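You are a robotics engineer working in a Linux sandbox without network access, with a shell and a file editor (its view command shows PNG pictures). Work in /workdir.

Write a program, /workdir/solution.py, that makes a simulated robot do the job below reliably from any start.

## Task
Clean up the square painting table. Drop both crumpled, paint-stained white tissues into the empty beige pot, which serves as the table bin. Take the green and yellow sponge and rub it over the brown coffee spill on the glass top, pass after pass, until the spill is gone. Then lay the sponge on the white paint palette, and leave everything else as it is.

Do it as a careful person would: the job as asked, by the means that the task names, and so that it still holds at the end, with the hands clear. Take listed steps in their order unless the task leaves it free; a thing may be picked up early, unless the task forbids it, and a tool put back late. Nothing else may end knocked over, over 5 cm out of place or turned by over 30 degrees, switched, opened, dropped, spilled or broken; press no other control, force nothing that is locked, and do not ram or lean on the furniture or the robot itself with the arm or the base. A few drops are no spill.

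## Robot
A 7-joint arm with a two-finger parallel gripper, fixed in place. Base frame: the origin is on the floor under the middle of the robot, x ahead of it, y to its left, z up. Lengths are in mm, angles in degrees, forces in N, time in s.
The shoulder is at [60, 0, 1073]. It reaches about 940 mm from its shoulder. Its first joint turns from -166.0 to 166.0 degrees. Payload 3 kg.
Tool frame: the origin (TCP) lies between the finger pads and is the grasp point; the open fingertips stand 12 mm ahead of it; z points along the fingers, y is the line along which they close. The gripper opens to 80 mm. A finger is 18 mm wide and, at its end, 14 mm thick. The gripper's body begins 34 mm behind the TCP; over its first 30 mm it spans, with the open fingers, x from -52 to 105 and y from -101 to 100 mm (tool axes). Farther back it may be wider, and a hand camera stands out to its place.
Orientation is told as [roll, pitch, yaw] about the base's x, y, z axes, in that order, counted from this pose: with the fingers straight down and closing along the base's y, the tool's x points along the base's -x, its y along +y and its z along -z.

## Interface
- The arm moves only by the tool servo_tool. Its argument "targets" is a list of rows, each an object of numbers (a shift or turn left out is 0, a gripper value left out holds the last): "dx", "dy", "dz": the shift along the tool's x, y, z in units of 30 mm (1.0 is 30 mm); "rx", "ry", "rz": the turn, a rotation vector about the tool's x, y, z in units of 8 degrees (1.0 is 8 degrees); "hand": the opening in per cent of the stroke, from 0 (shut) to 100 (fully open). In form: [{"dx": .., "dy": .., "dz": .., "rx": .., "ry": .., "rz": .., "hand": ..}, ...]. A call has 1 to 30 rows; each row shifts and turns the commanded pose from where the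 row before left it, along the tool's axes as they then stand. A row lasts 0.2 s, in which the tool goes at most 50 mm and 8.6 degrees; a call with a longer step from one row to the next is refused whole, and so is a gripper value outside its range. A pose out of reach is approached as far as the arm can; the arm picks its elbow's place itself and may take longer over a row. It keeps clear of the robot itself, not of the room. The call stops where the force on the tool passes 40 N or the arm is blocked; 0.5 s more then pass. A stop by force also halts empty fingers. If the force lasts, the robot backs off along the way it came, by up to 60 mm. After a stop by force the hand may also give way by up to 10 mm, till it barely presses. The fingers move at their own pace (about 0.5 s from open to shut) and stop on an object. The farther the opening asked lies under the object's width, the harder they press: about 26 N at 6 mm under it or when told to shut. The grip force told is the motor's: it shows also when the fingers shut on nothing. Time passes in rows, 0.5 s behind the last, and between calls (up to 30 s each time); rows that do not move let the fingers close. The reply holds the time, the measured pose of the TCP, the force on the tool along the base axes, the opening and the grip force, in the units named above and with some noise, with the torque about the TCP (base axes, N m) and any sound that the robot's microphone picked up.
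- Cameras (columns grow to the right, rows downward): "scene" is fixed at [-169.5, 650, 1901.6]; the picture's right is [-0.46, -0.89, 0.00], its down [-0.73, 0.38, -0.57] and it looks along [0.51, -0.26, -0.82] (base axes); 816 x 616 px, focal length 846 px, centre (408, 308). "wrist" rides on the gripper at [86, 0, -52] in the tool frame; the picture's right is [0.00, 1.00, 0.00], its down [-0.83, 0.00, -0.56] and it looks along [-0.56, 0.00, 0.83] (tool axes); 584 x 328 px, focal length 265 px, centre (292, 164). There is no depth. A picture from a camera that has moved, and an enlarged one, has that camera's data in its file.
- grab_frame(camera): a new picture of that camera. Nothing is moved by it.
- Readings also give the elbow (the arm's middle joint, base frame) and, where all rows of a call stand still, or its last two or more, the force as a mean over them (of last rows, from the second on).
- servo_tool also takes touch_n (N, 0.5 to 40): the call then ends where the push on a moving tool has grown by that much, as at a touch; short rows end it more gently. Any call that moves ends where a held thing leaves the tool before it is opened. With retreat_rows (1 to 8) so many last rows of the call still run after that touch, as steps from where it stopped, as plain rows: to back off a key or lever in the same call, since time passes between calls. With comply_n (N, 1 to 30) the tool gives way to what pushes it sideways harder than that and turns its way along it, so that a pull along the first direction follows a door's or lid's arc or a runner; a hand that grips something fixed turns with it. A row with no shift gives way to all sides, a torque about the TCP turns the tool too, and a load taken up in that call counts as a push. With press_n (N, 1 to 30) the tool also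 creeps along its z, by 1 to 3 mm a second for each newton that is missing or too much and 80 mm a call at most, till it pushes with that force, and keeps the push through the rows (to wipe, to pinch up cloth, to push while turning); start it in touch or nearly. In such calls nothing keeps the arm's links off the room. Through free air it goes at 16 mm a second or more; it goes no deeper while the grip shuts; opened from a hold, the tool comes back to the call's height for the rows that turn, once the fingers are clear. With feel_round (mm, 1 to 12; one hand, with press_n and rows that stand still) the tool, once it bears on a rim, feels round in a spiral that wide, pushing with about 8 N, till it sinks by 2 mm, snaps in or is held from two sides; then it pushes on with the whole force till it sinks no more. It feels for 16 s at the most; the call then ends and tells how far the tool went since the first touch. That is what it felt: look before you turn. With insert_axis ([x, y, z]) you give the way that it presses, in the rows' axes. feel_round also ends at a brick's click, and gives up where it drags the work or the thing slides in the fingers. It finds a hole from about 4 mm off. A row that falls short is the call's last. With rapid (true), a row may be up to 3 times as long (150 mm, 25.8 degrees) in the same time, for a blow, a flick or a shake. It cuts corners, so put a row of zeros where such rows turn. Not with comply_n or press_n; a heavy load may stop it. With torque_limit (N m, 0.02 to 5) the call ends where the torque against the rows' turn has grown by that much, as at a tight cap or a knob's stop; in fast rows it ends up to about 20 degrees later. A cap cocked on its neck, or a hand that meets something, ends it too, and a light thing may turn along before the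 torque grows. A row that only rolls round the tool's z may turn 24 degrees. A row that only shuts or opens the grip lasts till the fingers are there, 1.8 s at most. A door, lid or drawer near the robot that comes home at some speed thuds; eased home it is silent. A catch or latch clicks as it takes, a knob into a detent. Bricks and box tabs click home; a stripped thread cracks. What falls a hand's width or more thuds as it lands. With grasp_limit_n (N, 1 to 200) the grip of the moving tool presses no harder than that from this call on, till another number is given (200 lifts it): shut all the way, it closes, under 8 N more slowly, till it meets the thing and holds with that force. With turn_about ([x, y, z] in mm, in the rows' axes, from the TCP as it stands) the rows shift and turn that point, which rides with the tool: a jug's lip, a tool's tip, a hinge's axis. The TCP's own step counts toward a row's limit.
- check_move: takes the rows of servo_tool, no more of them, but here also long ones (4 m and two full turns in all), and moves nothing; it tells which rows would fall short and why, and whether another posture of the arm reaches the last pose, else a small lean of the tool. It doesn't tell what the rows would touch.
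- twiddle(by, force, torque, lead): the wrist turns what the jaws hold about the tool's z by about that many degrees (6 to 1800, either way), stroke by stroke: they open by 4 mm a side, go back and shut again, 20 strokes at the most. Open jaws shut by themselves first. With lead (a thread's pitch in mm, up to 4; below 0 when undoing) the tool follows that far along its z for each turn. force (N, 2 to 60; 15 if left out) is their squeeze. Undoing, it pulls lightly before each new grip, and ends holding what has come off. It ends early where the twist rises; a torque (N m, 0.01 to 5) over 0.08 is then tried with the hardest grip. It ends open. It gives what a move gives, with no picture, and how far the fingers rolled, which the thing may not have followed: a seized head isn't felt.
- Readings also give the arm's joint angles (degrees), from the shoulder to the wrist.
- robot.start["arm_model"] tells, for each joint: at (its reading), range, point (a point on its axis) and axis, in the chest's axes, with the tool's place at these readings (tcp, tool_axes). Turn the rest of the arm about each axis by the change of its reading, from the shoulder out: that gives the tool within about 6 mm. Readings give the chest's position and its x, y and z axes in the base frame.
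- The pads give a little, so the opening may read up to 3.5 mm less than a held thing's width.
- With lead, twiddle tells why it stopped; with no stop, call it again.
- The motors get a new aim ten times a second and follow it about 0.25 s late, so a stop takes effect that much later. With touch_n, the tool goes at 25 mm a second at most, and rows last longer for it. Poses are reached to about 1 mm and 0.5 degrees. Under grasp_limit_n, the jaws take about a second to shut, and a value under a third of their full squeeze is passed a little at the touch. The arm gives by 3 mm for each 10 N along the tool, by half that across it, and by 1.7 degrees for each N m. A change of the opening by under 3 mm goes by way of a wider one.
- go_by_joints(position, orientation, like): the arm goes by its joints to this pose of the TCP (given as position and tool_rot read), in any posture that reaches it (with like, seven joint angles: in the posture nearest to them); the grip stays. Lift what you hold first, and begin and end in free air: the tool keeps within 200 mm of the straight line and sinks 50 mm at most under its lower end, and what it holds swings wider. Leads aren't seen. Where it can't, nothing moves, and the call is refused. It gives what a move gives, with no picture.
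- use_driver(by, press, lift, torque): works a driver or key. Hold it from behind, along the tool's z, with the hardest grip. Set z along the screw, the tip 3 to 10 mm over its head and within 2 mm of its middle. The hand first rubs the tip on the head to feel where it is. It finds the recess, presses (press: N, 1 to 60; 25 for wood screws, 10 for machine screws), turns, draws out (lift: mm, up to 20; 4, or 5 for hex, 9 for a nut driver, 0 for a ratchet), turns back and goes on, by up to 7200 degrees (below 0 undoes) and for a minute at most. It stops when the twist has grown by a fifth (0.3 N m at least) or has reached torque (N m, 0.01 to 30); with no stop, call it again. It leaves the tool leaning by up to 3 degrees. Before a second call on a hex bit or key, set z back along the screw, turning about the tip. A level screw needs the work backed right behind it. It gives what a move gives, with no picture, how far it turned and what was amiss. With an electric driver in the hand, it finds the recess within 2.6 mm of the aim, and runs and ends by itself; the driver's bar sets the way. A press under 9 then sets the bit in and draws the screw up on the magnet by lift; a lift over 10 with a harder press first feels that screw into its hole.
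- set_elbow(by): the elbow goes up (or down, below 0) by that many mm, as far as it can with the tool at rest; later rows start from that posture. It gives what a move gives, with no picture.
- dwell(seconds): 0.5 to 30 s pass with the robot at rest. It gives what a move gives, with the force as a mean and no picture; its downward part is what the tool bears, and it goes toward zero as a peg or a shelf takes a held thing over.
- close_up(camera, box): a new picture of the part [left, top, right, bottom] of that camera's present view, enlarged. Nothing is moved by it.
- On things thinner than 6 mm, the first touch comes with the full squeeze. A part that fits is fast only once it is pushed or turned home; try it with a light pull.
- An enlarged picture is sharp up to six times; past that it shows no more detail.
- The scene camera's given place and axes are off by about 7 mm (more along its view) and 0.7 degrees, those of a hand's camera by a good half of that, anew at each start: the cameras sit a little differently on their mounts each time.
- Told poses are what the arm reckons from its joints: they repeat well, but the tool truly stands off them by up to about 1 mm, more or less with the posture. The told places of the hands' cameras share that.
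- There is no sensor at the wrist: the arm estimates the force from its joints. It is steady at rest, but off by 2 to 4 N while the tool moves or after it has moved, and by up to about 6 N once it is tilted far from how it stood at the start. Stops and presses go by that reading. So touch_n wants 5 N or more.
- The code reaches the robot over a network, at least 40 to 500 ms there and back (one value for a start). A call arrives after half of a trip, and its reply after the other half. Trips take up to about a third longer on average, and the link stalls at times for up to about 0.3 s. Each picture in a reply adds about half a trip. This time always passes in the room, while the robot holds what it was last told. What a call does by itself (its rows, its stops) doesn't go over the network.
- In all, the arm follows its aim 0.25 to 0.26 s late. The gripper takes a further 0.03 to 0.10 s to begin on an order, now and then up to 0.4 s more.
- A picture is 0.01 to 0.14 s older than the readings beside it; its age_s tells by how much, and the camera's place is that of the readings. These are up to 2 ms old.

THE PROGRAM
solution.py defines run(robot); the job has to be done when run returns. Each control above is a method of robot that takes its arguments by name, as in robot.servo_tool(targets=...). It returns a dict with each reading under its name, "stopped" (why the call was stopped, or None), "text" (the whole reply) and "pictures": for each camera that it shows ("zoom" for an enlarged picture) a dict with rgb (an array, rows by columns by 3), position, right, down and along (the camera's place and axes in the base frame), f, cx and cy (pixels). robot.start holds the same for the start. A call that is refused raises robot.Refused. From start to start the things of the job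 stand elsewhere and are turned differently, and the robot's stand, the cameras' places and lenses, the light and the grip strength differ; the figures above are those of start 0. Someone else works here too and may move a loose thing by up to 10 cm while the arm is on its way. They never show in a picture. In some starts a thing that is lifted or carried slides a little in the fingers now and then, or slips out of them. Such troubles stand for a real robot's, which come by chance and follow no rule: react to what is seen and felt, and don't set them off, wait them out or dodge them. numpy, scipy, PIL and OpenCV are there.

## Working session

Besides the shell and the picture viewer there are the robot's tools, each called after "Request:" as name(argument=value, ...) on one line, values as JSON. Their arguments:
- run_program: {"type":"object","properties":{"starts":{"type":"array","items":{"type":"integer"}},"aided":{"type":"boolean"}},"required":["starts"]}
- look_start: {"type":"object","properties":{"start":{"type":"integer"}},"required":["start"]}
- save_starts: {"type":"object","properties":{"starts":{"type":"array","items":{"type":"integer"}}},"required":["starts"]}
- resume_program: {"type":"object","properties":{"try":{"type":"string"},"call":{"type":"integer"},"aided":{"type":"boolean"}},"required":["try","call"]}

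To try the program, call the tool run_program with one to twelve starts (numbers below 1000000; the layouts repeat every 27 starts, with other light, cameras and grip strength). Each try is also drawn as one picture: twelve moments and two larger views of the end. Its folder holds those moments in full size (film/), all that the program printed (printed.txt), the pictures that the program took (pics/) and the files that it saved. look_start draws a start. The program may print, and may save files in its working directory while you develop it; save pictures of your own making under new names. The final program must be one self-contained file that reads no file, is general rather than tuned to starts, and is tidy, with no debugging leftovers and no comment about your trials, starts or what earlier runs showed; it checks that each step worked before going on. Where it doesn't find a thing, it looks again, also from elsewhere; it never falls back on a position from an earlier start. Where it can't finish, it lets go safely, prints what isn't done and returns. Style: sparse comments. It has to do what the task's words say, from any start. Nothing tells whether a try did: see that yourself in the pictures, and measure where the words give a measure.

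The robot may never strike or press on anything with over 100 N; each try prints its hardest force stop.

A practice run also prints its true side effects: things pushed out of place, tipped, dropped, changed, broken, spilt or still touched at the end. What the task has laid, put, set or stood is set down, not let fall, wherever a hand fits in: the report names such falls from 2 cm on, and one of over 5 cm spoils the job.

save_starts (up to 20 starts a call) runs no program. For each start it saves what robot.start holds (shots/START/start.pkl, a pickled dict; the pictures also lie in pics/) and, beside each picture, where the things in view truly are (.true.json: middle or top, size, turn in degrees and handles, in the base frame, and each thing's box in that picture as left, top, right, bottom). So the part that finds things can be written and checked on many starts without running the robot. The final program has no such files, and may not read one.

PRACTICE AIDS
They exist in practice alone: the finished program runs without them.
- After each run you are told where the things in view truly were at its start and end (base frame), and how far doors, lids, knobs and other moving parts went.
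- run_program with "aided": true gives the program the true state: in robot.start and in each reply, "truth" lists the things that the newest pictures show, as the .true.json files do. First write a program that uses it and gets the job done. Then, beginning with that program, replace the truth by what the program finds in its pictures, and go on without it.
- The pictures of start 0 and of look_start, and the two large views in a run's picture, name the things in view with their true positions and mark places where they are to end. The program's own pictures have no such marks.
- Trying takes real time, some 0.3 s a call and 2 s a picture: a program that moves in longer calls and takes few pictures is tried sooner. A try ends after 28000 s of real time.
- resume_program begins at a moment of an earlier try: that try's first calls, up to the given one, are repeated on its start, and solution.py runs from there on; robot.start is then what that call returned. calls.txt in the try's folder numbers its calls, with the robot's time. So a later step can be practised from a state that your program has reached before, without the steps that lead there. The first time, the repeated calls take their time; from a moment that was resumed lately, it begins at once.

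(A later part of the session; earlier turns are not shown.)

Request:
run_program(starts=[0,15])

```text
start 0: the program ran to its end; ended at 175 s after 98 calls; force stops 0; side effects: none; picture: runs/006_start0/film.png
truly, at the start (base frame, mm): crumpled tissue middle [523.0, 503.0, 762.0]; brush pot middle [674.0, 504.0, 800.0], turned -150.0 degrees; crumpled tissue middle [533.0, 461.0, 763.0]; sponge middle [385.0, 350.0, 766.0]; used palette middle [425.0, 567.0, 754.0], turned -90.0 degrees; lentil doughnut middle [286.0, 390.0, 767.0]
truly, at the end (base frame, mm): crumpled tissue middle [694.0, 505.0, 775.0]; brush pot middle [674.0, 504.0, 800.0], turned -150.0 degrees; crumpled tissue middle [671.0, 523.0, 767.0]; sponge middle [385.0, 350.0, 766.0]; used palette middle [425.0, 567.0, 754.0], turned -90.0 degrees; ribbed glass middle [570.0, 522.0, 821.0], turned -90.0 degrees; striped paper straw middle [605.0, 655.0, 852.0], turned -90.0 degrees; flared glass middle [590.0, 653.0, 824.0], turned -90.0 degrees; left tape on the garden painting middle [653.0, 412.0, 750.0], turned 0.0 degrees; garden painting middle [647.0, 357.0, 750.0], turned -90.0 degrees; bottom tape on the garden painting middle [565.0, 367.0, 751.0], turned -92.0 degrees; top tape on the garden painting middle [728.0, 340.0, 751.0], turned -91.0 degrees; left tape on the yellow painting middle [795.0, 412.0, 750.0], turned 0.0 degrees; right tape on the garden painting middle [646.0, 302.0, 750.0], turned -1.0 degrees; pink test scrap middle [820.0, 484.0, 750.0], turned -89.0 degrees; size two fine brush middle [768.0, 627.0, 752.0], turned 138.0 degrees
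calib [-2.9  1.1 -5.8  0.2 -0.1  0.1] 751.3
   cand [533.2 461.7] [122.2  23.8  12.5] 0.73 22.0 8.0
   cand [519.7 506.7] [131.7  26.7  12. ] 0.68 24.0 8.0
   cand [230.5 408.1] [137.2  22.8  13.7] 0.49 32.0 32.0
   cand [192.  427.3] [90.1 26.6 13.2] 0.42 34.0 0
   sponge [63. 93.]
Plan(pose=array([530.6, 459.2, 768.5,  13.1,  26.6,  63.3]), gap=69.19756910949162, room=14.690052032470703, cost=6.065544912146202) [-0.6 -1.2  5.8]
  down [-0.1  0.4  0.4  0.1 -0.1 -0.3] [ 0.2 -2.   0.2] [ 20.  40.  22. 122.  -4.  -7. -25.] None
  down [-0.6 -0.3 -0.7  0.  -0.  -0.2] [-0.5 -1.9  0.5] [ 23.  46.  19. 117.  -4.  -8. -25.] None
  grip 7.6 9.2
  lifted 7.6 None
drop Plan(pose=array([674.4, 505. , 869. ,   0.2,   3.1, 133.2]), gap=42.6, room=30.20221519470215, cost=0.5796477561349113)
  down [-0.3 -0.1  0.3  0.1  0.  -0.1] [ 1.1 -0.5  0.6] [ 23.  63.  32.  53. -28.  68. -84.] None
  down [-0.1  0.5 -0.8 -0.3  0.2 -0.2] [-0.2 -0.4  0.4] [ 23.  65.  32.  52. -28.  67. -85.] None
  gap 7.6
   cand [518.4 504.6] [135.9  27.7  11.1] 0.69 24.0 8.0
   cand [256.6 873.4] [42.6 26.  12.2] 0.45 34.0 28.0
   sponge [63. 93.]
Plan(pose=array([509. , 495.6, 771.5,  29.9,  -2.1, -12.1]), gap=80.0, room=5.658416748046875, cost=23.206449663947744) [-2.4 10.  11.1]
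  down [ 0.2 -0.2  0.   0.1 -0.   0.3] [-0.8 -1.7 -1.2] [-65. -79. 114. 106.  71.  36.  34.] None
  down [-0.6 -0.2 -0.5 -0.2 -0.   0.1] [-1.7 -1.5  0.6] [-69. -81. 117. 103.  73.  34.  33.] None
  grip 5.0 11.2
  lifted 5.0 None
drop Plan(pose=array([672.2, 506.4, 869.8,  -1.1,   4.3, -32.3]), gap=40.0, room=30.044921875, cost=0.45041337364233164)
  down [ 0.4  0.4 -0.2  0.  -0.1  0.2] [0.5 0.2 1.6] [-116.  -75.  117.   49.   65.   80.   53.] None
  down [-0.5 -0.6  1.  -0.3  0.  -0.2] [ 0.5 -0.9  0.9] [-115.  -76.  118.   50.   66.   79.   53.] None
  gap 5.0
{'stopped': None, 'text': 'would fall short: row 2 (row 2: the arm is stretched; short by 389.0 mm and 0.0 degrees; no clear posture reaches the last pose from here)', 'would fall short': 'row 2 (row 2: the arm is stretched; short by 389.0 mm and 0.0 degrees; no clear posture reaches the last pose from here)', 'pictures': {}}

start 15: the program ran to its end; ended at 221 s after 98 calls; force stops 0; side effects: none; picture: runs/006_start15/film.png
truly, at the start (base frame, mm): crumpled tissue middle [573.0, 503.0, 762.0]; brush pot middle [800.0, 468.0, 800.0], turned -5.0 degrees; crumpled tissue middle [583.0, 461.0, 763.0]; sponge middle [435.0, 350.0, 766.0]; used palette middle [475.0, 567.0, 754.0], turned -90.0 degrees; chutney cup middle [286.0, 419.0, 771.0], turned -90.0 degrees; cream paper scrap middle [231.0, 395.0, 750.0], turned -81.0 degrees; lentil doughnut middle [336.0, 390.0, 767.0]; steel bowl middle [317.0, 415.0, 766.0], turned -90.0 degrees; magenta pencil middle [333.0, 490.0, 780.0], turned 97.0 degrees; lentil doughnut middle [334.0, 441.0, 766.0]; right tape on the unfinished painting middle [286.0, 514.0, 750.0], turned 0.0 degrees; bottom tape on the unfinished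 painting middle [207.0, 575.0, 751.0], turned -90.0 degrees; unfinished bouquet painting middle [290.0, 569.0, 750.0], turned -90.0 degrees
truly, at the end (base frame, mm): crumpled tissue middle [803.0, 474.0, 768.0]; brush pot middle [800.0, 468.0, 800.0], turned -5.0 degrees; crumpled tissue middle [786.0, 453.0, 769.0]; sponge middle [435.0, 350.0, 766.0]; used palette middle [475.0, 567.0, 754.0], turned -90.0 degrees; ribbed glass middle [620.0, 522.0, 821.0], turned -90.0 degrees; left tape on the garden painting middle [703.0, 412.0, 750.0], turned 0.0 degrees; left tape on the yellow painting middle [845.0, 412.0, 750.0], turned 0.0 degrees; top tape on the garden painting middle [778.0, 341.0, 751.0], turned -91.0 degrees; garden painting middle [697.0, 357.0, 750.0], turned -90.0 degrees; striped paper straw middle [655.0, 655.0, 852.0], turned -90.0 degrees; pink test scrap middle [870.0, 485.0, 750.0], turned -89.0 degrees; yellow painting middle [842.0, 358.0, 750.0], turned -90.0 degrees; size six round brush middle [895.0, 373.0, 754.0], turned -87.0 degrees; right tape on the garden painting middle [696.0, 303.0, 750.0], turned 0.0 degrees; bottom tape on the garden painting middle [615.0, 367.0, 751.0], turned -92.0 degrees
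calib [ 2.9 -0.5 13.3  0.1 -0.3 -0.1] 750.3
   cand [583.2 461.8] [122.3  23.2  12.5] 0.69 22.0 10.0
   cand [569.7 506.8] [131.4  26.8  11.9] 0.69 24.0 8.0
   cand [281.2 403.2] [134.6  23.4  12.8] 0.48 34.0 24.0
   sponge [61.5 91.5]
Plan(pose=array([560.6, 499.1, 770.4,  31.3,   0.1,  -7. ]), gap=80.0, room=3.1700439453125, cost=32.33706973784569) [-2.8  8.1 11.3]
  down [-0.3 -0.2  0.7 -0.3  0.1 -0.1] [ 0.2 -0.7  0. ] [ 73.  47. -28. 105. -23.  14.  85.] None
  down [-0.6  0.3  0.1  0.1 -0.3  0.1] [ 1.9 -1.1 -0.3] [ 70.  52. -27. 101. -22.  13.  84.] None
  grip 5.9 10.4
  lifted 5.9 None
drop Plan(pose=array([792.5, 467.4, 869.7,  26.6,   8.2,  16.6]), gap=40.9, room=39.95791244506836, cost=0.9595717633892059)
travel [793. 467. 930.  27.   8.  17.] [-0.4  0.7  2.2  0.3 -0.2  0. ] None
  down [ 0.2 -0.1 -0.1 -0.1  0.3 -0.1] [ 2.4 -1.7  0.6] [35. 63. -3. 55. -8. 36. 23.] None
  down [-0.2  0.1  0.5  0.   0.2 -0.1] [ 1.3  0.1 -1.3] [35. 65. -4. 54. -8. 34. 24.] None
  gap 5.9
   cand [596.4 471.2] [130.  22.  13.] 0.71 22.0 2.0
   sponge [63.  91.5]
Plan(pose=array([596.2, 462.3, 768.7,  15.4,  29.6,  64.1]), gap=73.56373996328136, room=8.874959992856361, cost=14.750913362877746) [-3.5  3.8  9.3]
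  down [-0.5 -0.2  0.3  0.   0.   0.1] [ 0.2 -1.2  0. ] [ 13.  48.  25. 112. -17.  -5. -22.] None
  down [ 0.6  0.4  0.6 -0.1 -0.3 -0.4] [ 0.5 -3.5 -0.4] [ 17.  53.  22. 106. -16.  -4. -21.] None
  grip 7.3 9.6
  lifted 7.3 None
drop Plan(pose=array([794.9, 464.3, 869.8,  19.3,  19.9,  46.6]), gap=42.3, room=39.3700065612793, cost=0.9271117066192561)
  down [ 0.4 -0.2  0.4 -0.3  0.1 -0. ] [-0.5 -2.3  0.4] [ 20.  65.  21.  54. -15.  37. -12.] None
  down [-0.  -0.5 -0.3  0.3 -0.3 -0.2] [ 3.4 -2.5 -0.2] [ 21.  67.  20.  54. -16.  35. -11.] None
  gap 7.3
{'stopped': None, 'text': 'would fall short: row 2 (row 2: the arm is stretched; short by 376.0 mm and 0.0 degrees; no clear posture reaches the last pose from here)', 'would fall short': 'row 2 (row 2: the arm is stretched; short by 376.0 mm and 0.0 degrees; no clear posture reaches the last pose from here)', 'pictures': {}}
```

```bash
cd /workdir && ls -la . src dev runs && wc -l src/*.py && cat src/a_base.py src/b_view.py
```

```text
.:
total 72
drwxr-xr-x  8 agent agent  4096 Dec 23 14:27 .
drwxr-xr-x 22 root  root   4096 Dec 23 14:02 ..
drwxr-xr-x  2 agent agent  4096 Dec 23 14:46 dev
drwxr-xr-x  2 agent agent  4096 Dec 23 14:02 pics
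drwxr-xr-x 14 agent agent  4096 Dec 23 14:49 runs
drwxr-xr-x 42 agent agent  4096 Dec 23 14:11 shots
-rw-r--r--  1 agent agent 39351 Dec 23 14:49 solution.py
drwxr-xr-x  2 agent agent  4096 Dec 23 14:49 src
drwxr-xr-x  3 agent agent  4096 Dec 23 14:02 start0

dev:
total 21832
drwxr-xr-x 2 agent agent    4096 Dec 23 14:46 .
drwxr-xr-x 8 agent agent    4096 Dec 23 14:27 ..
-rw-r--r-- 1 agent agent  957705 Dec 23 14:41 a.png
-rw-r--r-- 1 agent agent 1980279 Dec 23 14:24 b.png
-rw-r--r-- 1 agent agent    3151 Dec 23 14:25 clear.py
-rw-r--r-- 1 agent agent     967 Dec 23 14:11 geo.py
-rw-r--r-- 1 agent agent    2080 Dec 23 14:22 lib0.py
-rw-r--r-- 1 agent agent     958 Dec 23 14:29 load.py
-rw-r--r-- 1 agent agent 3936231 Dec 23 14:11 m0.png
-rw-r--r-- 1 agent agent 3960831 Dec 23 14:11 m1.png
-rw-r--r-- 1 agent agent 3858825 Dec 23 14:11 m2.png
-rw-r--r-- 1 agent agent 3922944 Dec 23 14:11 m3.png
-rw-r--r-- 1 agent agent 3669801 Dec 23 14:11 m4.png
-rw-r--r-- 1 agent agent     661 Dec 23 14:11 sum.py
-rw-r--r-- 1 agent agent     565 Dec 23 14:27 t1.py
-rw-r--r-- 1 agent agent     313 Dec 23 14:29 t2.py
-rw-r--r-- 1 agent agent    1222 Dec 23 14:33 t3.py
-rw-r--r-- 1 agent agent    1073 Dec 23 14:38 t4.py
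-rw-r--r-- 1 agent agent    1389 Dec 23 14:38 t5.py
-rw-r--r-- 1 agent agent    1087 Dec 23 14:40 t6.py
-rw-r--r-- 1 agent agent    1699 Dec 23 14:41 t7.py
-rw-r--r-- 1 agent agent     671 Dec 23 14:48 t8.py

runs:
total 56
drwxr-xr-x 14 agent agent 4096 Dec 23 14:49 .
drwxr-xr-x  8 agent agent 4096 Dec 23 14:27 ..
drwxr-xr-x  4 agent agent 4096 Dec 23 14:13 003_start1
drwxr-xr-x  4 agent agent 4096 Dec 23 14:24 004_start9
drwxr-xr-x  4 agent agent 4096 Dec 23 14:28 005_start0
drwxr-xr-x  4 agent agent 4096 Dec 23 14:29 005_start14
drwxr-xr-x  4 agent agent 4096 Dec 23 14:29 005_start15
drwxr-xr-x  4 agent agent 4096 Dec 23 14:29 005_start16
drwxr-xr-x  4 agent agent 4096 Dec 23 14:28 005_start19
drwxr-xr-x  4 agent agent 4096 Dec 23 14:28 005_start2
drwxr-xr-x  4 agent agent 4096 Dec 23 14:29 005_start7
drwxr-xr-x  4 agent agent 4096 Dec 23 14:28 005_start9
drwxr-xr-x  4 agent agent 4096 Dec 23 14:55 006_start0
drwxr-xr-x  4 agent agent 4096 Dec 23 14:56 006_start15

src:
total 56
drwxr-xr-x 2 agent agent  4096 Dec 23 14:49 .
drwxr-xr-x 8 agent agent  4096 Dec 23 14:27 ..
-rw-r--r-- 1 agent agent  5241 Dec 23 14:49 a_base.py
-rw-r--r-- 1 agent agent  7355 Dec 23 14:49 b_view.py
-rw-r--r-- 1 agent agent  9050 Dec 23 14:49 c_find.py
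-rw-r--r-- 1 agent agent 10705 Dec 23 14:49 d_plan.py
-rw-r--r-- 1 agent agent  6579 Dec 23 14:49 e_job.py
  149 src/a_base.py
  167 src/b_view.py
  195 src/c_find.py
  227 src/d_plan.py
  141 src/e_job.py
  879 total
"""Clean the painting table: bin the tissues, wipe up the spill, lay the sponge on the palette.

Lengths are in mm and angles in degrees. A pose is [x, y, z, tilt_x, tilt_y, yaw]: the hand is
turned by yaw about the vertical, then leaned so that its fingers point toward (tilt_x, tilt_y).
"""
from dataclasses import dataclass
from itertools import combinations

import cv2
import numpy as np
from scipy import ndimage
from scipy.optimize import least_squares, minimize
from scipy.spatial.transform import Rotation

FINGERS_DOWN = np.diag([-1.0, 1.0, -1.0])
SHOULDER = np.array([60.0, 0.0, 1073.0])
LENS = np.array([86.0, 0.0, -52.0])
LENS_AXIS = np.array([-0.56, 0.0, 0.83])
STROKE = 80.0
USUAL_TABLE_HEIGHT = 750.0
SPONGE_SIZE = np.array([90.0, 60.0, 32.0])
TISSUE_HALF = np.array([24.0, 13.5, 12.5])
POT_HEIGHT = 100.0
PALETTE_HEIGHT = 9.0
RIM_GAP = 26.0
TISSUE_GRIP = 10.0
DEBUG = True
LOG, SURVEYS = [], []
np.set_printoptions(suppress=True, precision=1, linewidth=200, legacy='1.25')


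class Unfinished(Exception):
    """A step that cannot be completed."""


def unit(degrees):
    a = np.radians(degrees)
    return np.stack([np.cos(a), np.sin(a)], -1)


def heading(v):
    return np.degrees(np.arctan2(v[..., 1], v[..., 0]))


def length(v):
    return np.linalg.norm(v, axis=-1)


def azimuth(point):
    return heading(np.asarray(point)[..., :2] - SHOULDER[:2])


def axes(pose):
    """Tool axes, as columns in the base frame, of one pose or of many."""
    pose = np.asarray(pose, float)
    zero = np.zeros_like(pose[..., 0])
    lean = Rotation.from_rotvec(np.stack([pose[..., 4], -pose[..., 3], zero], -1), degrees=True)
    turn = Rotation.from_rotvec(np.stack([zero, zero, pose[..., 5]], -1), degrees=True)
    return (lean * turn).as_matrix() @ FINGERS_DOWN


def shifted(pose, by):
    pose = np.array(pose, float)
    pose[:len(by)] += by
    return pose


def at_height(pose, z):
    return shifted(pose, [0, 0, z - pose[2]])


def subdivide(path, step, turn):
    poses = [np.asarray(path[0], float)]
    for goal in path[1:]:
        change = goal - poses[-1]
        count = max(length(change[:3]) / step, length(change[3:]) / turn)
        poses.extend(np.linspace(poses[-1], goal, int(np.ceil(count)) + 1)[1:])
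    return np.array(poses)


def rows_along(poses):
    frames = axes(poses)
    rows = []
    for i in range(len(poses) - 1):
        shift = frames[i].T @ (poses[i + 1, :3] - poses[i, :3]) / 30
        turn = Rotation.from_matrix(frames[i].T @ frames[i + 1]).as_rotvec(degrees=True) / 8
        rows.append(dict(zip(("dx", "dy", "dz", "rx", "ry", "rz"), map(float, [*shift, *turn]))))
    return rows


def wrist_and_elbow(position, frame):
    """Where the wrist centre and the elbow stand, with the elbow up."""
    upper_arm, forearm = 326.6, 392.8
    along = frame[..., 2]
    hub = wrist = position - 207 * along
    for _ in range(3):
        out = wrist - SHOULDER
        span = np.clip(length(out), 150, 715)
        rise = np.arctan2(out[..., 2], length(out[..., :2]))
        rise = rise + np.arccos((upper_arm**2 + span**2 - forearm**2) / (2 * upper_arm * span))
        elbow = SHOULDER + upper_arm * np.concatenate(
            [np.cos(rise)[..., None] * unit(heading(out)), np.sin(rise)[..., None]], -1)
        side = hub - elbow
        side = side - (side * along).sum(-1, keepdims=True) * along
        wrist = hub - 88 * side / (length(side)[..., None] + 1e-6)
    return wrist, elbow


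def overreach(poses, limit=700):
    poses = np.asarray(poses, float)
    wrist, _ = wrist_and_elbow(poses[..., :3], axes(poses))
    return np.maximum(length(wrist - SHOULDER) - limit, 0)


class Arm:
    def __init__(self, robot):
        self.robot = robot
        self.pose = np.zeros(6)
        self.note(robot.start)

    def note(self, reply, yaw=None):
        turn = Rotation.from_euler("xyz", reply["tool_rot"], degrees=True)
        along = turn.apply([0, 0, -1])
        tilt = np.degrees(np.arccos(np.clip(-along[2], -1, 1))) * unit(heading(along))
        lean = Rotation.from_rotvec([tilt[1], -tilt[0], 0], degrees=True)
        yaw = (lean.inv() * turn).as_rotvec(degrees=True)[2]
        joints = reply["joint angles"]
        near = azimuth(reply["position"]) - joints[6] - joints[4] * np.cos(np.radians(joints[5]))
        self.pose = np.array([*reply["position"], *tilt, near + (yaw - near + 180) % 360 - 180])
        self.gap = reply["finger_gap"]
        self.force = np.array(reply["contact_force"], float)
        self.stopped = reply["stopped"]
        self.reply = reply

    def run_rows(self, rows, **options):
        for i in range(0, len(rows), 30):
            self.note(self.robot.servo_tool(targets=rows[i:i + 30], **options))
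            if self.stopped:
                return False
        return True

    def move(self, *path, step=35.0, turn=7.5, settle=0, **options):
        """Go through the poses; False if the move was stopped."""
        rows = rows_along(subdivide([self.pose, *path], step, turn))
        return self.run_rows(rows + [{"dx": 0.0}] * settle, **options)

    def set_gap(self, gap, **options):
        hand = float(np.clip(100 * gap / STROKE, 0, 100))
        self.run_rows([{"hand": hand}, {"dx": 0.0}, {"dx": 0.0}], **options)


class Grid:
    """A square, level raster in the base frame: columns run along x, rows along y."""

    def __init__(self, centre, half, step):
        self.step = step
        self.size = int(round(2 * half / step)) + 1
        self.origin = np.asarray(centre, float)[:2] - half

    def place(self, cell):
        return self.origin + self.step * np.asarray(cell, float)

    def cell(self, place):
        return (np.asarray(place)[..., :2] - self.origin) / self.step

    def places(self):
        return self.place(np.dstack(np.meshgrid(*[np.arange(self.size)] * 2)))

    def filled(self, outline):
        mask = np.zeros((self.size, self.size), np.uint8)
        return cv2.fillPoly(mask, [self.cell(outline).round().astype(np.int32)], 1) > 0


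class View:
    def __init__(self, picture, pose=None, gap=STROKE):
        self.rgb = np.ascontiguousarray(picture["rgb"], np.uint8)
        self.told_position = np.array(picture["position"], float)
        told = np.column_stack([picture[k] for k in ("right", "down", "along")])
        self.told_frame = Rotation.from_matrix(told).as_matrix()
        self.lens = np.array([[picture["f"], 0, picture["cx"] - 0.5],
                              [0, picture["f"], picture["cy"] - 0.5], [0, 0, 1]])
        self.correct(np.zeros(6))
        self.usable = np.ones(self.rgb.shape[:2], np.uint8)
        if pose is not None:
            for side in (-1, 1):
                finger = [(x, side * (gap / 2 + y), z) for x in (-13, 13)
                          for y, z in ((-7, 17), (20, 17), (-7, -25), (35, -25))]
                self.hide(pose[:3] + np.array(finger) @ axes(pose).T)

    def correct(self, mount):
        """Apply a mounting error: a shift and a turn in the camera's own axes."""
        self.position = self.told_position + self.told_frame @ mount[:3]
        self.frame = self.told_frame @ Rotation.from_rotvec(mount[3:], degrees=True).as_matrix()

    def project(self, points):
        seen = (np.asarray(points) - self.position) @ self.frame @ self.lens.T
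        return seen[..., :2] / np.maximum(seen[..., 2:], 1.0)

    def rays(self, pixels):
        rays = np.c_[pixels, np.ones(len(pixels))] @ np.linalg.inv(self.lens).T @ self.frame.T
        return rays / length(rays)[:, None]

    def outline(self, points):
        mask = np.zeros(self.rgb.shape[:2], np.uint8)
        pixels = np.clip(self.project(points), -5000, 5000).round().astype(np.int32)
        return cv2.fillConvexPoly(mask, cv2.convexHull(pixels), 1)

    def hide(self, points):
        self.usable[self.outline(points) > 0] = 0

    def flatten(self, image, grid, z):
        """The image as it lies on the level plane at height z."""
        plane = np.array([[grid.step, 0, grid.origin[0]], [0, grid.step, grid.origin[1]], [0, 0, z]])
        plane[:, 2] -= self.position
        return cv2.warpPerspective(image, self.lens @ self.frame.T @ plane, (grid.size, grid.size),
                                   flags=cv2.INTER_LINEAR | cv2.WARP_INVERSE_MAP)

    def sample(self, image, points):
        pixels = self.project(points)
        return ndimage.map_coordinates(image, [pixels[..., 1], pixels[..., 0]], order=1, output=float)


def disc(radius):
    size = 2 * int(round(radius)) + 1
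    return cv2.getStructuringElement(cv2.MORPH_ELLIPSE, (size, size))


def blur(image, sigma):
    return cv2.GaussianBlur(np.asarray(image, np.float32), (0, 0), sigma)


def outlines(mask):
    found, _ = cv2.findContours(mask.astype(np.uint8), cv2.RETR_EXTERNAL, cv2.CHAIN_APPROX_NONE)
    return sorted(found, key=cv2.contourArea, reverse=True)


def greenness(rgb):
    r, g, b = np.moveaxis(blur(rgb, 0.7), -1, 0)
    return ((g > 1.18 * r + 3) & (g > 1.08 * b)).astype(np.float32)


def work_area(scene):
    """The middle of the table top round the sponge in the scene picture, or None."""
    grid = Grid(SHOULDER, 1000, 3.0)
    green = scene.flatten(greenness(scene.rgb), grid, USUAL_TABLE_HEIGHT + SPONGE_SIZE[2]) > 0.5
    best, misfit = None, 45.0
    for outline in outlines(cv2.morphologyEx(green.astype(np.uint8), cv2.MORPH_OPEN, disc(3))):
        middle, sides, _ = cv2.minAreaRect(outline)
        error = length(np.sort(sides)[::-1] * grid.step - SPONGE_SIZE[:2])
        if error < misfit:
            best, misfit = grid.place(middle), error
    if best is None:
        return None
    flat = blur(scene.flatten(scene.rgb, grid, USUAL_TABLE_HEIGHT), 4)
    places = grid.places()
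    near = length(places - best) < 380
    top = near & (flat[..., 0] > 0.4 * np.percentile(flat[near][:, 0], 95))
    top &= flat[..., 0] > 1.3 * flat[..., 2]
    return places[top].mean(0) if top.any() else best


def camera_pose(eye, target, yaw):
    """A reachable pose with the hand camera at or near eye and the target in its view."""
    eye, top = np.array(eye, float), -unit(yaw)
    for _ in range(80):
        off_plumb = np.degrees(np.arctan2((target[:2] - eye[:2]) @ top, eye[2] - target[2]))
        pose = np.array([0, 0, 0, *np.clip(28 + off_plumb, 0, 42) * top, yaw])
        pose[:3] = eye - axes(pose) @ LENS
        if not overreach(pose):
            break
        eye[:2] -= 10 * unit(azimuth(eye))
    return pose


def calibrate(views):
    """The hand camera's mounting error and the table's height, from points seen in two views."""
    sift, matcher = cv2.SIFT_create(), cv2.BFMatcher()
    features = [sift.detectAndCompute(np.ascontiguousarray(v.rgb[..., 2]), v.usable) for v in views]
    pairs = []
    for i, j in combinations(range(len(views)), 2):
        (spots_i, codes_i), (spots_j, codes_j) = features[i], features[j]
        if min(len(spots_i), len(spots_j)) < 2:
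            continue
        matches = [a for a, b in matcher.knnMatch(codes_i, codes_j, k=2) if a.distance < 0.6 * b.distance]
        if matches:
            pixels = [[*spots_i[m.queryIdx].pt, *spots_j[m.trainIdx].pt] for m in matches]
            pairs.append((views[i], views[j], np.array(pixels) - 0.25))

    def cross_rays(mount):
        for view in views:
            view.correct(mount)
        misses, heights = [], []
        for one, other, pixels in pairs:
            a, b = one.rays(pixels[:, :2]), other.rays(pixels[:, 2:])
            normal, base = np.cross(a, b), other.position - one.position
            misses.append(normal @ base / length(normal))
            reach = (np.cross(base, b) * normal).sum(1) / length(normal)**2
            heights.append(one.position[2] + reach * a[:, 2])
        return np.concatenate(misses), np.concatenate(heights)

    def errors(guess):
        misses, heights = cross_rays(guess[:6])
        return np.r_[misses[sound], 0.25 * (heights[level] - guess[6]), guess[:3] / 10, guess[3:6]]

    if sum(len(pair[2]) for pair in pairs) < 40:
        raise Unfinished("the hand camera shows too little of the table")
    guess = np.zeros(7)
    for tolerance, band in ((15, 0), (2, 5), (1.5, 3)):
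        misses, heights = cross_rays(guess[:6])
        sound = np.abs(misses) < tolerance
        levels = np.linspace(*np.percentile(heights[sound], [3, 40]), 100)
        guess[6] = levels[np.exp(-((heights[sound] - levels[:, None]) / 2)**2).sum(1).argmax()]
        level = sound & (np.abs(heights - guess[6]) < band)
        guess = least_squares(errors, guess, loss="cauchy", f_scale=0.5).x
    cross_rays(guess[:6])
    return guess[:6], guess[6]
```

```bash
cd /workdir && cat src/c_find.py
```

```text
@dataclass
class Vessel:
    centre: np.ndarray
    radius: float
    top: float
    is_pot: bool

    def rim(self, grow=0.0):
        return circle(self.centre, self.radius + grow, self.top)


@dataclass
class Lump:
    """An oblong thing: its middle, the heading of its long side, and its half sizes."""
    centre: np.ndarray
    angle: float
    half: np.ndarray

    def spread(self):
        return Rotation.from_euler("z", self.angle, degrees=True).as_matrix() * self.half

    def corners(self):
        signs = [(x, y, z) for z in (-1, 1) for x, y in ((1, 1), (-1, 1), (-1, -1), (1, -1))]
        return self.centre + np.array(signs) @ self.spread().T


def circle(centre, radius, z):
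    return np.c_[centre + radius * unit(np.arange(0, 360, 3.0)), np.full(120, z)]


def ramp(value, low, high):
    return np.clip((value - low) / (high - low), 0, 1).astype(np.float32)


def ridges(view):
    """Positive on thin bright lines, negative on thin dark ones."""
    grey = np.log(view.rgb.mean(2) + 15)
    return np.tanh((blur(grey, 0.8) - blur(grey, 2.5)) / 0.12) * view.usable


def paleness(rgb):
    rgb = blur(rgb, 0.7) + 1
    white = rgb[rgb[..., 2] >= np.percentile(rgb[..., 2], 98)].mean(0)
    r, g, b = np.moveaxis(rgb / np.clip(white, 0.8 * white[0], 1.05 * white[0]), -1, 0)
    return ramp(np.minimum(b, g) / r, 0.6, 0.74) * ramp(b, 0.2, 0.32)


def focus(views, images, grid, z, prior=0.01):
    """The mean of the images on a level plane, in which only things at that height are sharp."""
    total = sum(v.flatten(image * v.usable, grid, z) for v, image in zip(views, images))
    return total / (prior + sum(v.flatten(v.usable.astype(np.float32), grid, z) for v in views))


def best_rings(views, grid, heights, radii):
    """For bright and for dark rings: the score, radius and height of the best one at each cell."""
    lines = [ridges(v) for v in views]
    span = int(max(radii) / grid.step) + 2
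    distance = np.hypot(*np.mgrid[-span:span + 1, -span:span + 1]) * grid.step
    best = np.zeros((2, grid.size, grid.size, 3), np.float32)
    for z in heights:
        plane = focus(views, lines, grid, z, prior=min(1.0, 0.1 * len(views)))
        for radius in radii:
            ring = ramp(-np.abs(distance - radius), -grid.step, 0)
            score = cv2.filter2D(plane, -1, ring / ring.sum())
            for layer, signed in zip(best, (score, -score)):
                better = signed > np.maximum(layer[..., 0], 0.1)
                layer[better, 0] = signed[better]
                layer[better, 1:] = radius, z
    return best


def polish(cost, guess, steps):
    simplex = guess + np.vstack([np.zeros(len(steps)), np.diag(steps)])
    options = {"initial_simplex": simplex, "xatol": 0.05, "fatol": 1e-4}
    result = minimize(cost, guess, method="Nelder-Mead", options=options)
    return result.x, result.fun


def find_vessels(views, grid, table):
    """The pot, by its bright rim, and the glasses, by their dark rims or the edge of the drink."""
    rings = best_rings(views, grid, table + np.arange(88, 156, 3), np.arange(31, 41, 1.5))
    lines = [ridges(v) for v in views]
    vessels = []
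    while rings[..., 0].max() > 0.29:
        dark, row, column = np.unravel_index(rings[..., 0].argmax(), rings.shape[:3])

        def misfit(q):
            ring = circle(q[:2], q[2], q[3])
            return (2 * dark - 1) * sum(v.sample(line, ring).mean() for v, line in zip(views, lines))

        fit, _ = polish(misfit, np.r_[grid.place([column, row]), rings[dark, row, column, 1:]], [1] * 4)
        rings[:, length(grid.places() - grid.place([column, row])) < 70] = 0
        centre, radius, top = fit[:2], fit[2], fit[3]
        if not dark and radius > 36 and abs(top - table - POT_HEIGHT) < 6:
            vessels.append(Vessel(centre, radius + 2.3, top, not any(v.is_pot for v in vessels)))
        elif top - table > 130:
            vessels.append(Vessel(centre, radius + (1.1 if dark else 4.0), top + 1.5, False))
        else:
            # A clear rim or a straw may stand unseen above and outside the edge of the drink.
            vessels.append(Vessel(centre, 54.0, table + 200, False))
    return vessels


def height_map(views, grid, table):
    """Heights over the glass top by a sweep of level planes; NaN where too few views agree."""
    layers = []
    for view in views:
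        r, g, b = np.moveaxis(np.log(blur(view.rgb, 0.7) + 20), -1, 0)
        texture = 0.3 * np.tanh((b - blur(b, 5)) / 0.25)
        layers.append(np.dstack([texture, 1.3 * (b - r), 1.3 * (g - r), np.ones_like(r)])
                      * view.usable[..., None])
    squares = [(layer[..., :3]**2).sum(2) for layer in layers]
    levels = np.r_[np.arange(-6, 40, 2.0), np.arange(40, 70, 4.0)]
    costs = []
    for level in levels:
        sums = sum(v.flatten(layer, grid, table + level) for v, layer in zip(views, layers))
        square = sum(v.flatten(image, grid, table + level) for v, image in zip(views, squares))
        count = sums[..., 3]
        scatter = np.maximum(square - (sums[..., :3]**2).sum(2) / np.maximum(count, 1), 0)
        spread = np.sqrt((scatter + 0.01) / (np.maximum(count - 1, 0) + 0.1))
        costs.append(blur(spread, 3 / grid.step) * (1 + 0.005 * level) + 0.012 * ramp(level, 8, 12))
    heights = levels[np.argmin(costs, 0)].astype(np.float32)
    heights[sum(v.flatten(v.usable, grid, table + 15) for v in views) < 3] = np.nan
    return heights


def oval(grid, centre, angle, half):
    """The distance of every cell from an oval's edge, roughly; negative inside."""
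    offset = grid.places() - centre
    reach = np.hypot(offset @ unit(angle) / half[0], offset @ unit(angle + 90) / half[1])
    return (length(offset) + 1e-6 * half[1]) * (1 - 1 / (reach + 1e-6))


def oval_filter(grid, centre, angle, half):
    edge = oval(grid, centre, angle, half)
    inside = ramp(-edge, -1, 1)
    around = ramp(-edge, -8, -6) - inside
    return inside / inside.sum() - around / around.sum()


def find_tissues(views, grid, table, heights):
    """Pale, oblong lumps that stand clear of what is round them; the clearest come first."""
    known = np.nan_to_num(heights)
    raised = cv2.dilate(ramp(blur(known, 1), 10, 14) * (known < 38), disc(1))
    likely = raised * focus(views, [paleness(v.rgb) for v in views], grid, table + 14)
    patch = Grid([0, 0], 42, grid.step)
    angles = np.arange(0, 180, 15)
    scores = np.array([cv2.filter2D(likely, -1, oval_filter(patch, 0, a, TISSUE_HALF)) for a in angles])
    tissues = []
    while scores.max() > 0.4:
        turn, row, column = np.unravel_index(scores.argmax(), scores.shape)
        place = grid.place([column, row])
        near, near_heights = (cv2.getRectSubPix(m, (patch.size,) * 2, (float(column), float(row)))
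                              for m in (likely, known))

        def misfit(q):
            odd_size = np.sum((np.log(np.abs(q[3:]) / TISSUE_HALF[:2]))**2)
            return 0.5 * odd_size - (near * oval_filter(patch, q[:2], q[2], q[3:])).sum()

        fit, cost = polish(misfit, np.r_[0, 0, angles[turn], TISSUE_HALF[:2]], [2, 2, 8, 2, 2])
        scores[:, oval(grid, place, angles[turn], TISSUE_HALF) < 11] = 0
        edge = oval(patch, fit[:2], fit[2], fit[3:])
        top = np.percentile(near_heights[edge < -3], 80)
        ground = max(0, np.median(near_heights[(edge > 6) & (edge < 14)]))
        if DEBUG: print('   cand', (place + fit[:2]).round(1), fit[2:].round(1), round(-cost, 2), top, ground)
        if -cost > 0.5 and ground < 12 and 13 < top - ground < 31:
            ground = ground if ground > 6 and top > 27 else 0
            centre = np.r_[place + fit[:2], table + ground + TISSUE_HALF[2]]
            tissues.append(Lump(centre, fit[2], np.r_[fit[3:], TISSUE_HALF[2]]))
    return tissues


def find_palette(views, grid, table, heights):
    """The outline of a large pale plate that stands a little over the glass, or None."""
    pale = focus(views, [paleness(v.rgb) for v in views], grid, table + PALETTE_HEIGHT) > 0.5
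    plate = (pale & (heights >= 4) & (heights <= 12)).astype(np.uint8)
    filled = cv2.drawContours(np.zeros_like(plate), outlines(cv2.morphologyEx(
        plate, cv2.MORPH_CLOSE, disc(4 / grid.step))), -1, 1, -1)
    for outline in outlines(cv2.morphologyEx(filled, cv2.MORPH_OPEN, disc(16 / grid.step))):
        if 15000 < cv2.contourArea(outline) * grid.step**2 < 36000:
            return grid.place(outline[:, 0])
    return None


def find_sponge(views, grid, table):
    green = focus(views, [greenness(v.rgb) for v in views], grid, table + SPONGE_SIZE[2] - 3) > 0.6
    for outline in outlines(cv2.morphologyEx(green.astype(np.uint8), cv2.MORPH_OPEN, disc(3))):
        middle, sides, angle = cv2.minAreaRect(outline)
        angle += 90 * (sides[0] < sides[1])
        if DEBUG: print('   sponge', np.array(sides) * grid.step)
        if np.abs(np.sort(sides)[::-1] * grid.step - SPONGE_SIZE[:2]).max() < 11:
            return Lump(np.r_[grid.place(middle), table + SPONGE_SIZE[2] / 2], angle, SPONGE_SIZE / 2)
    return None
```

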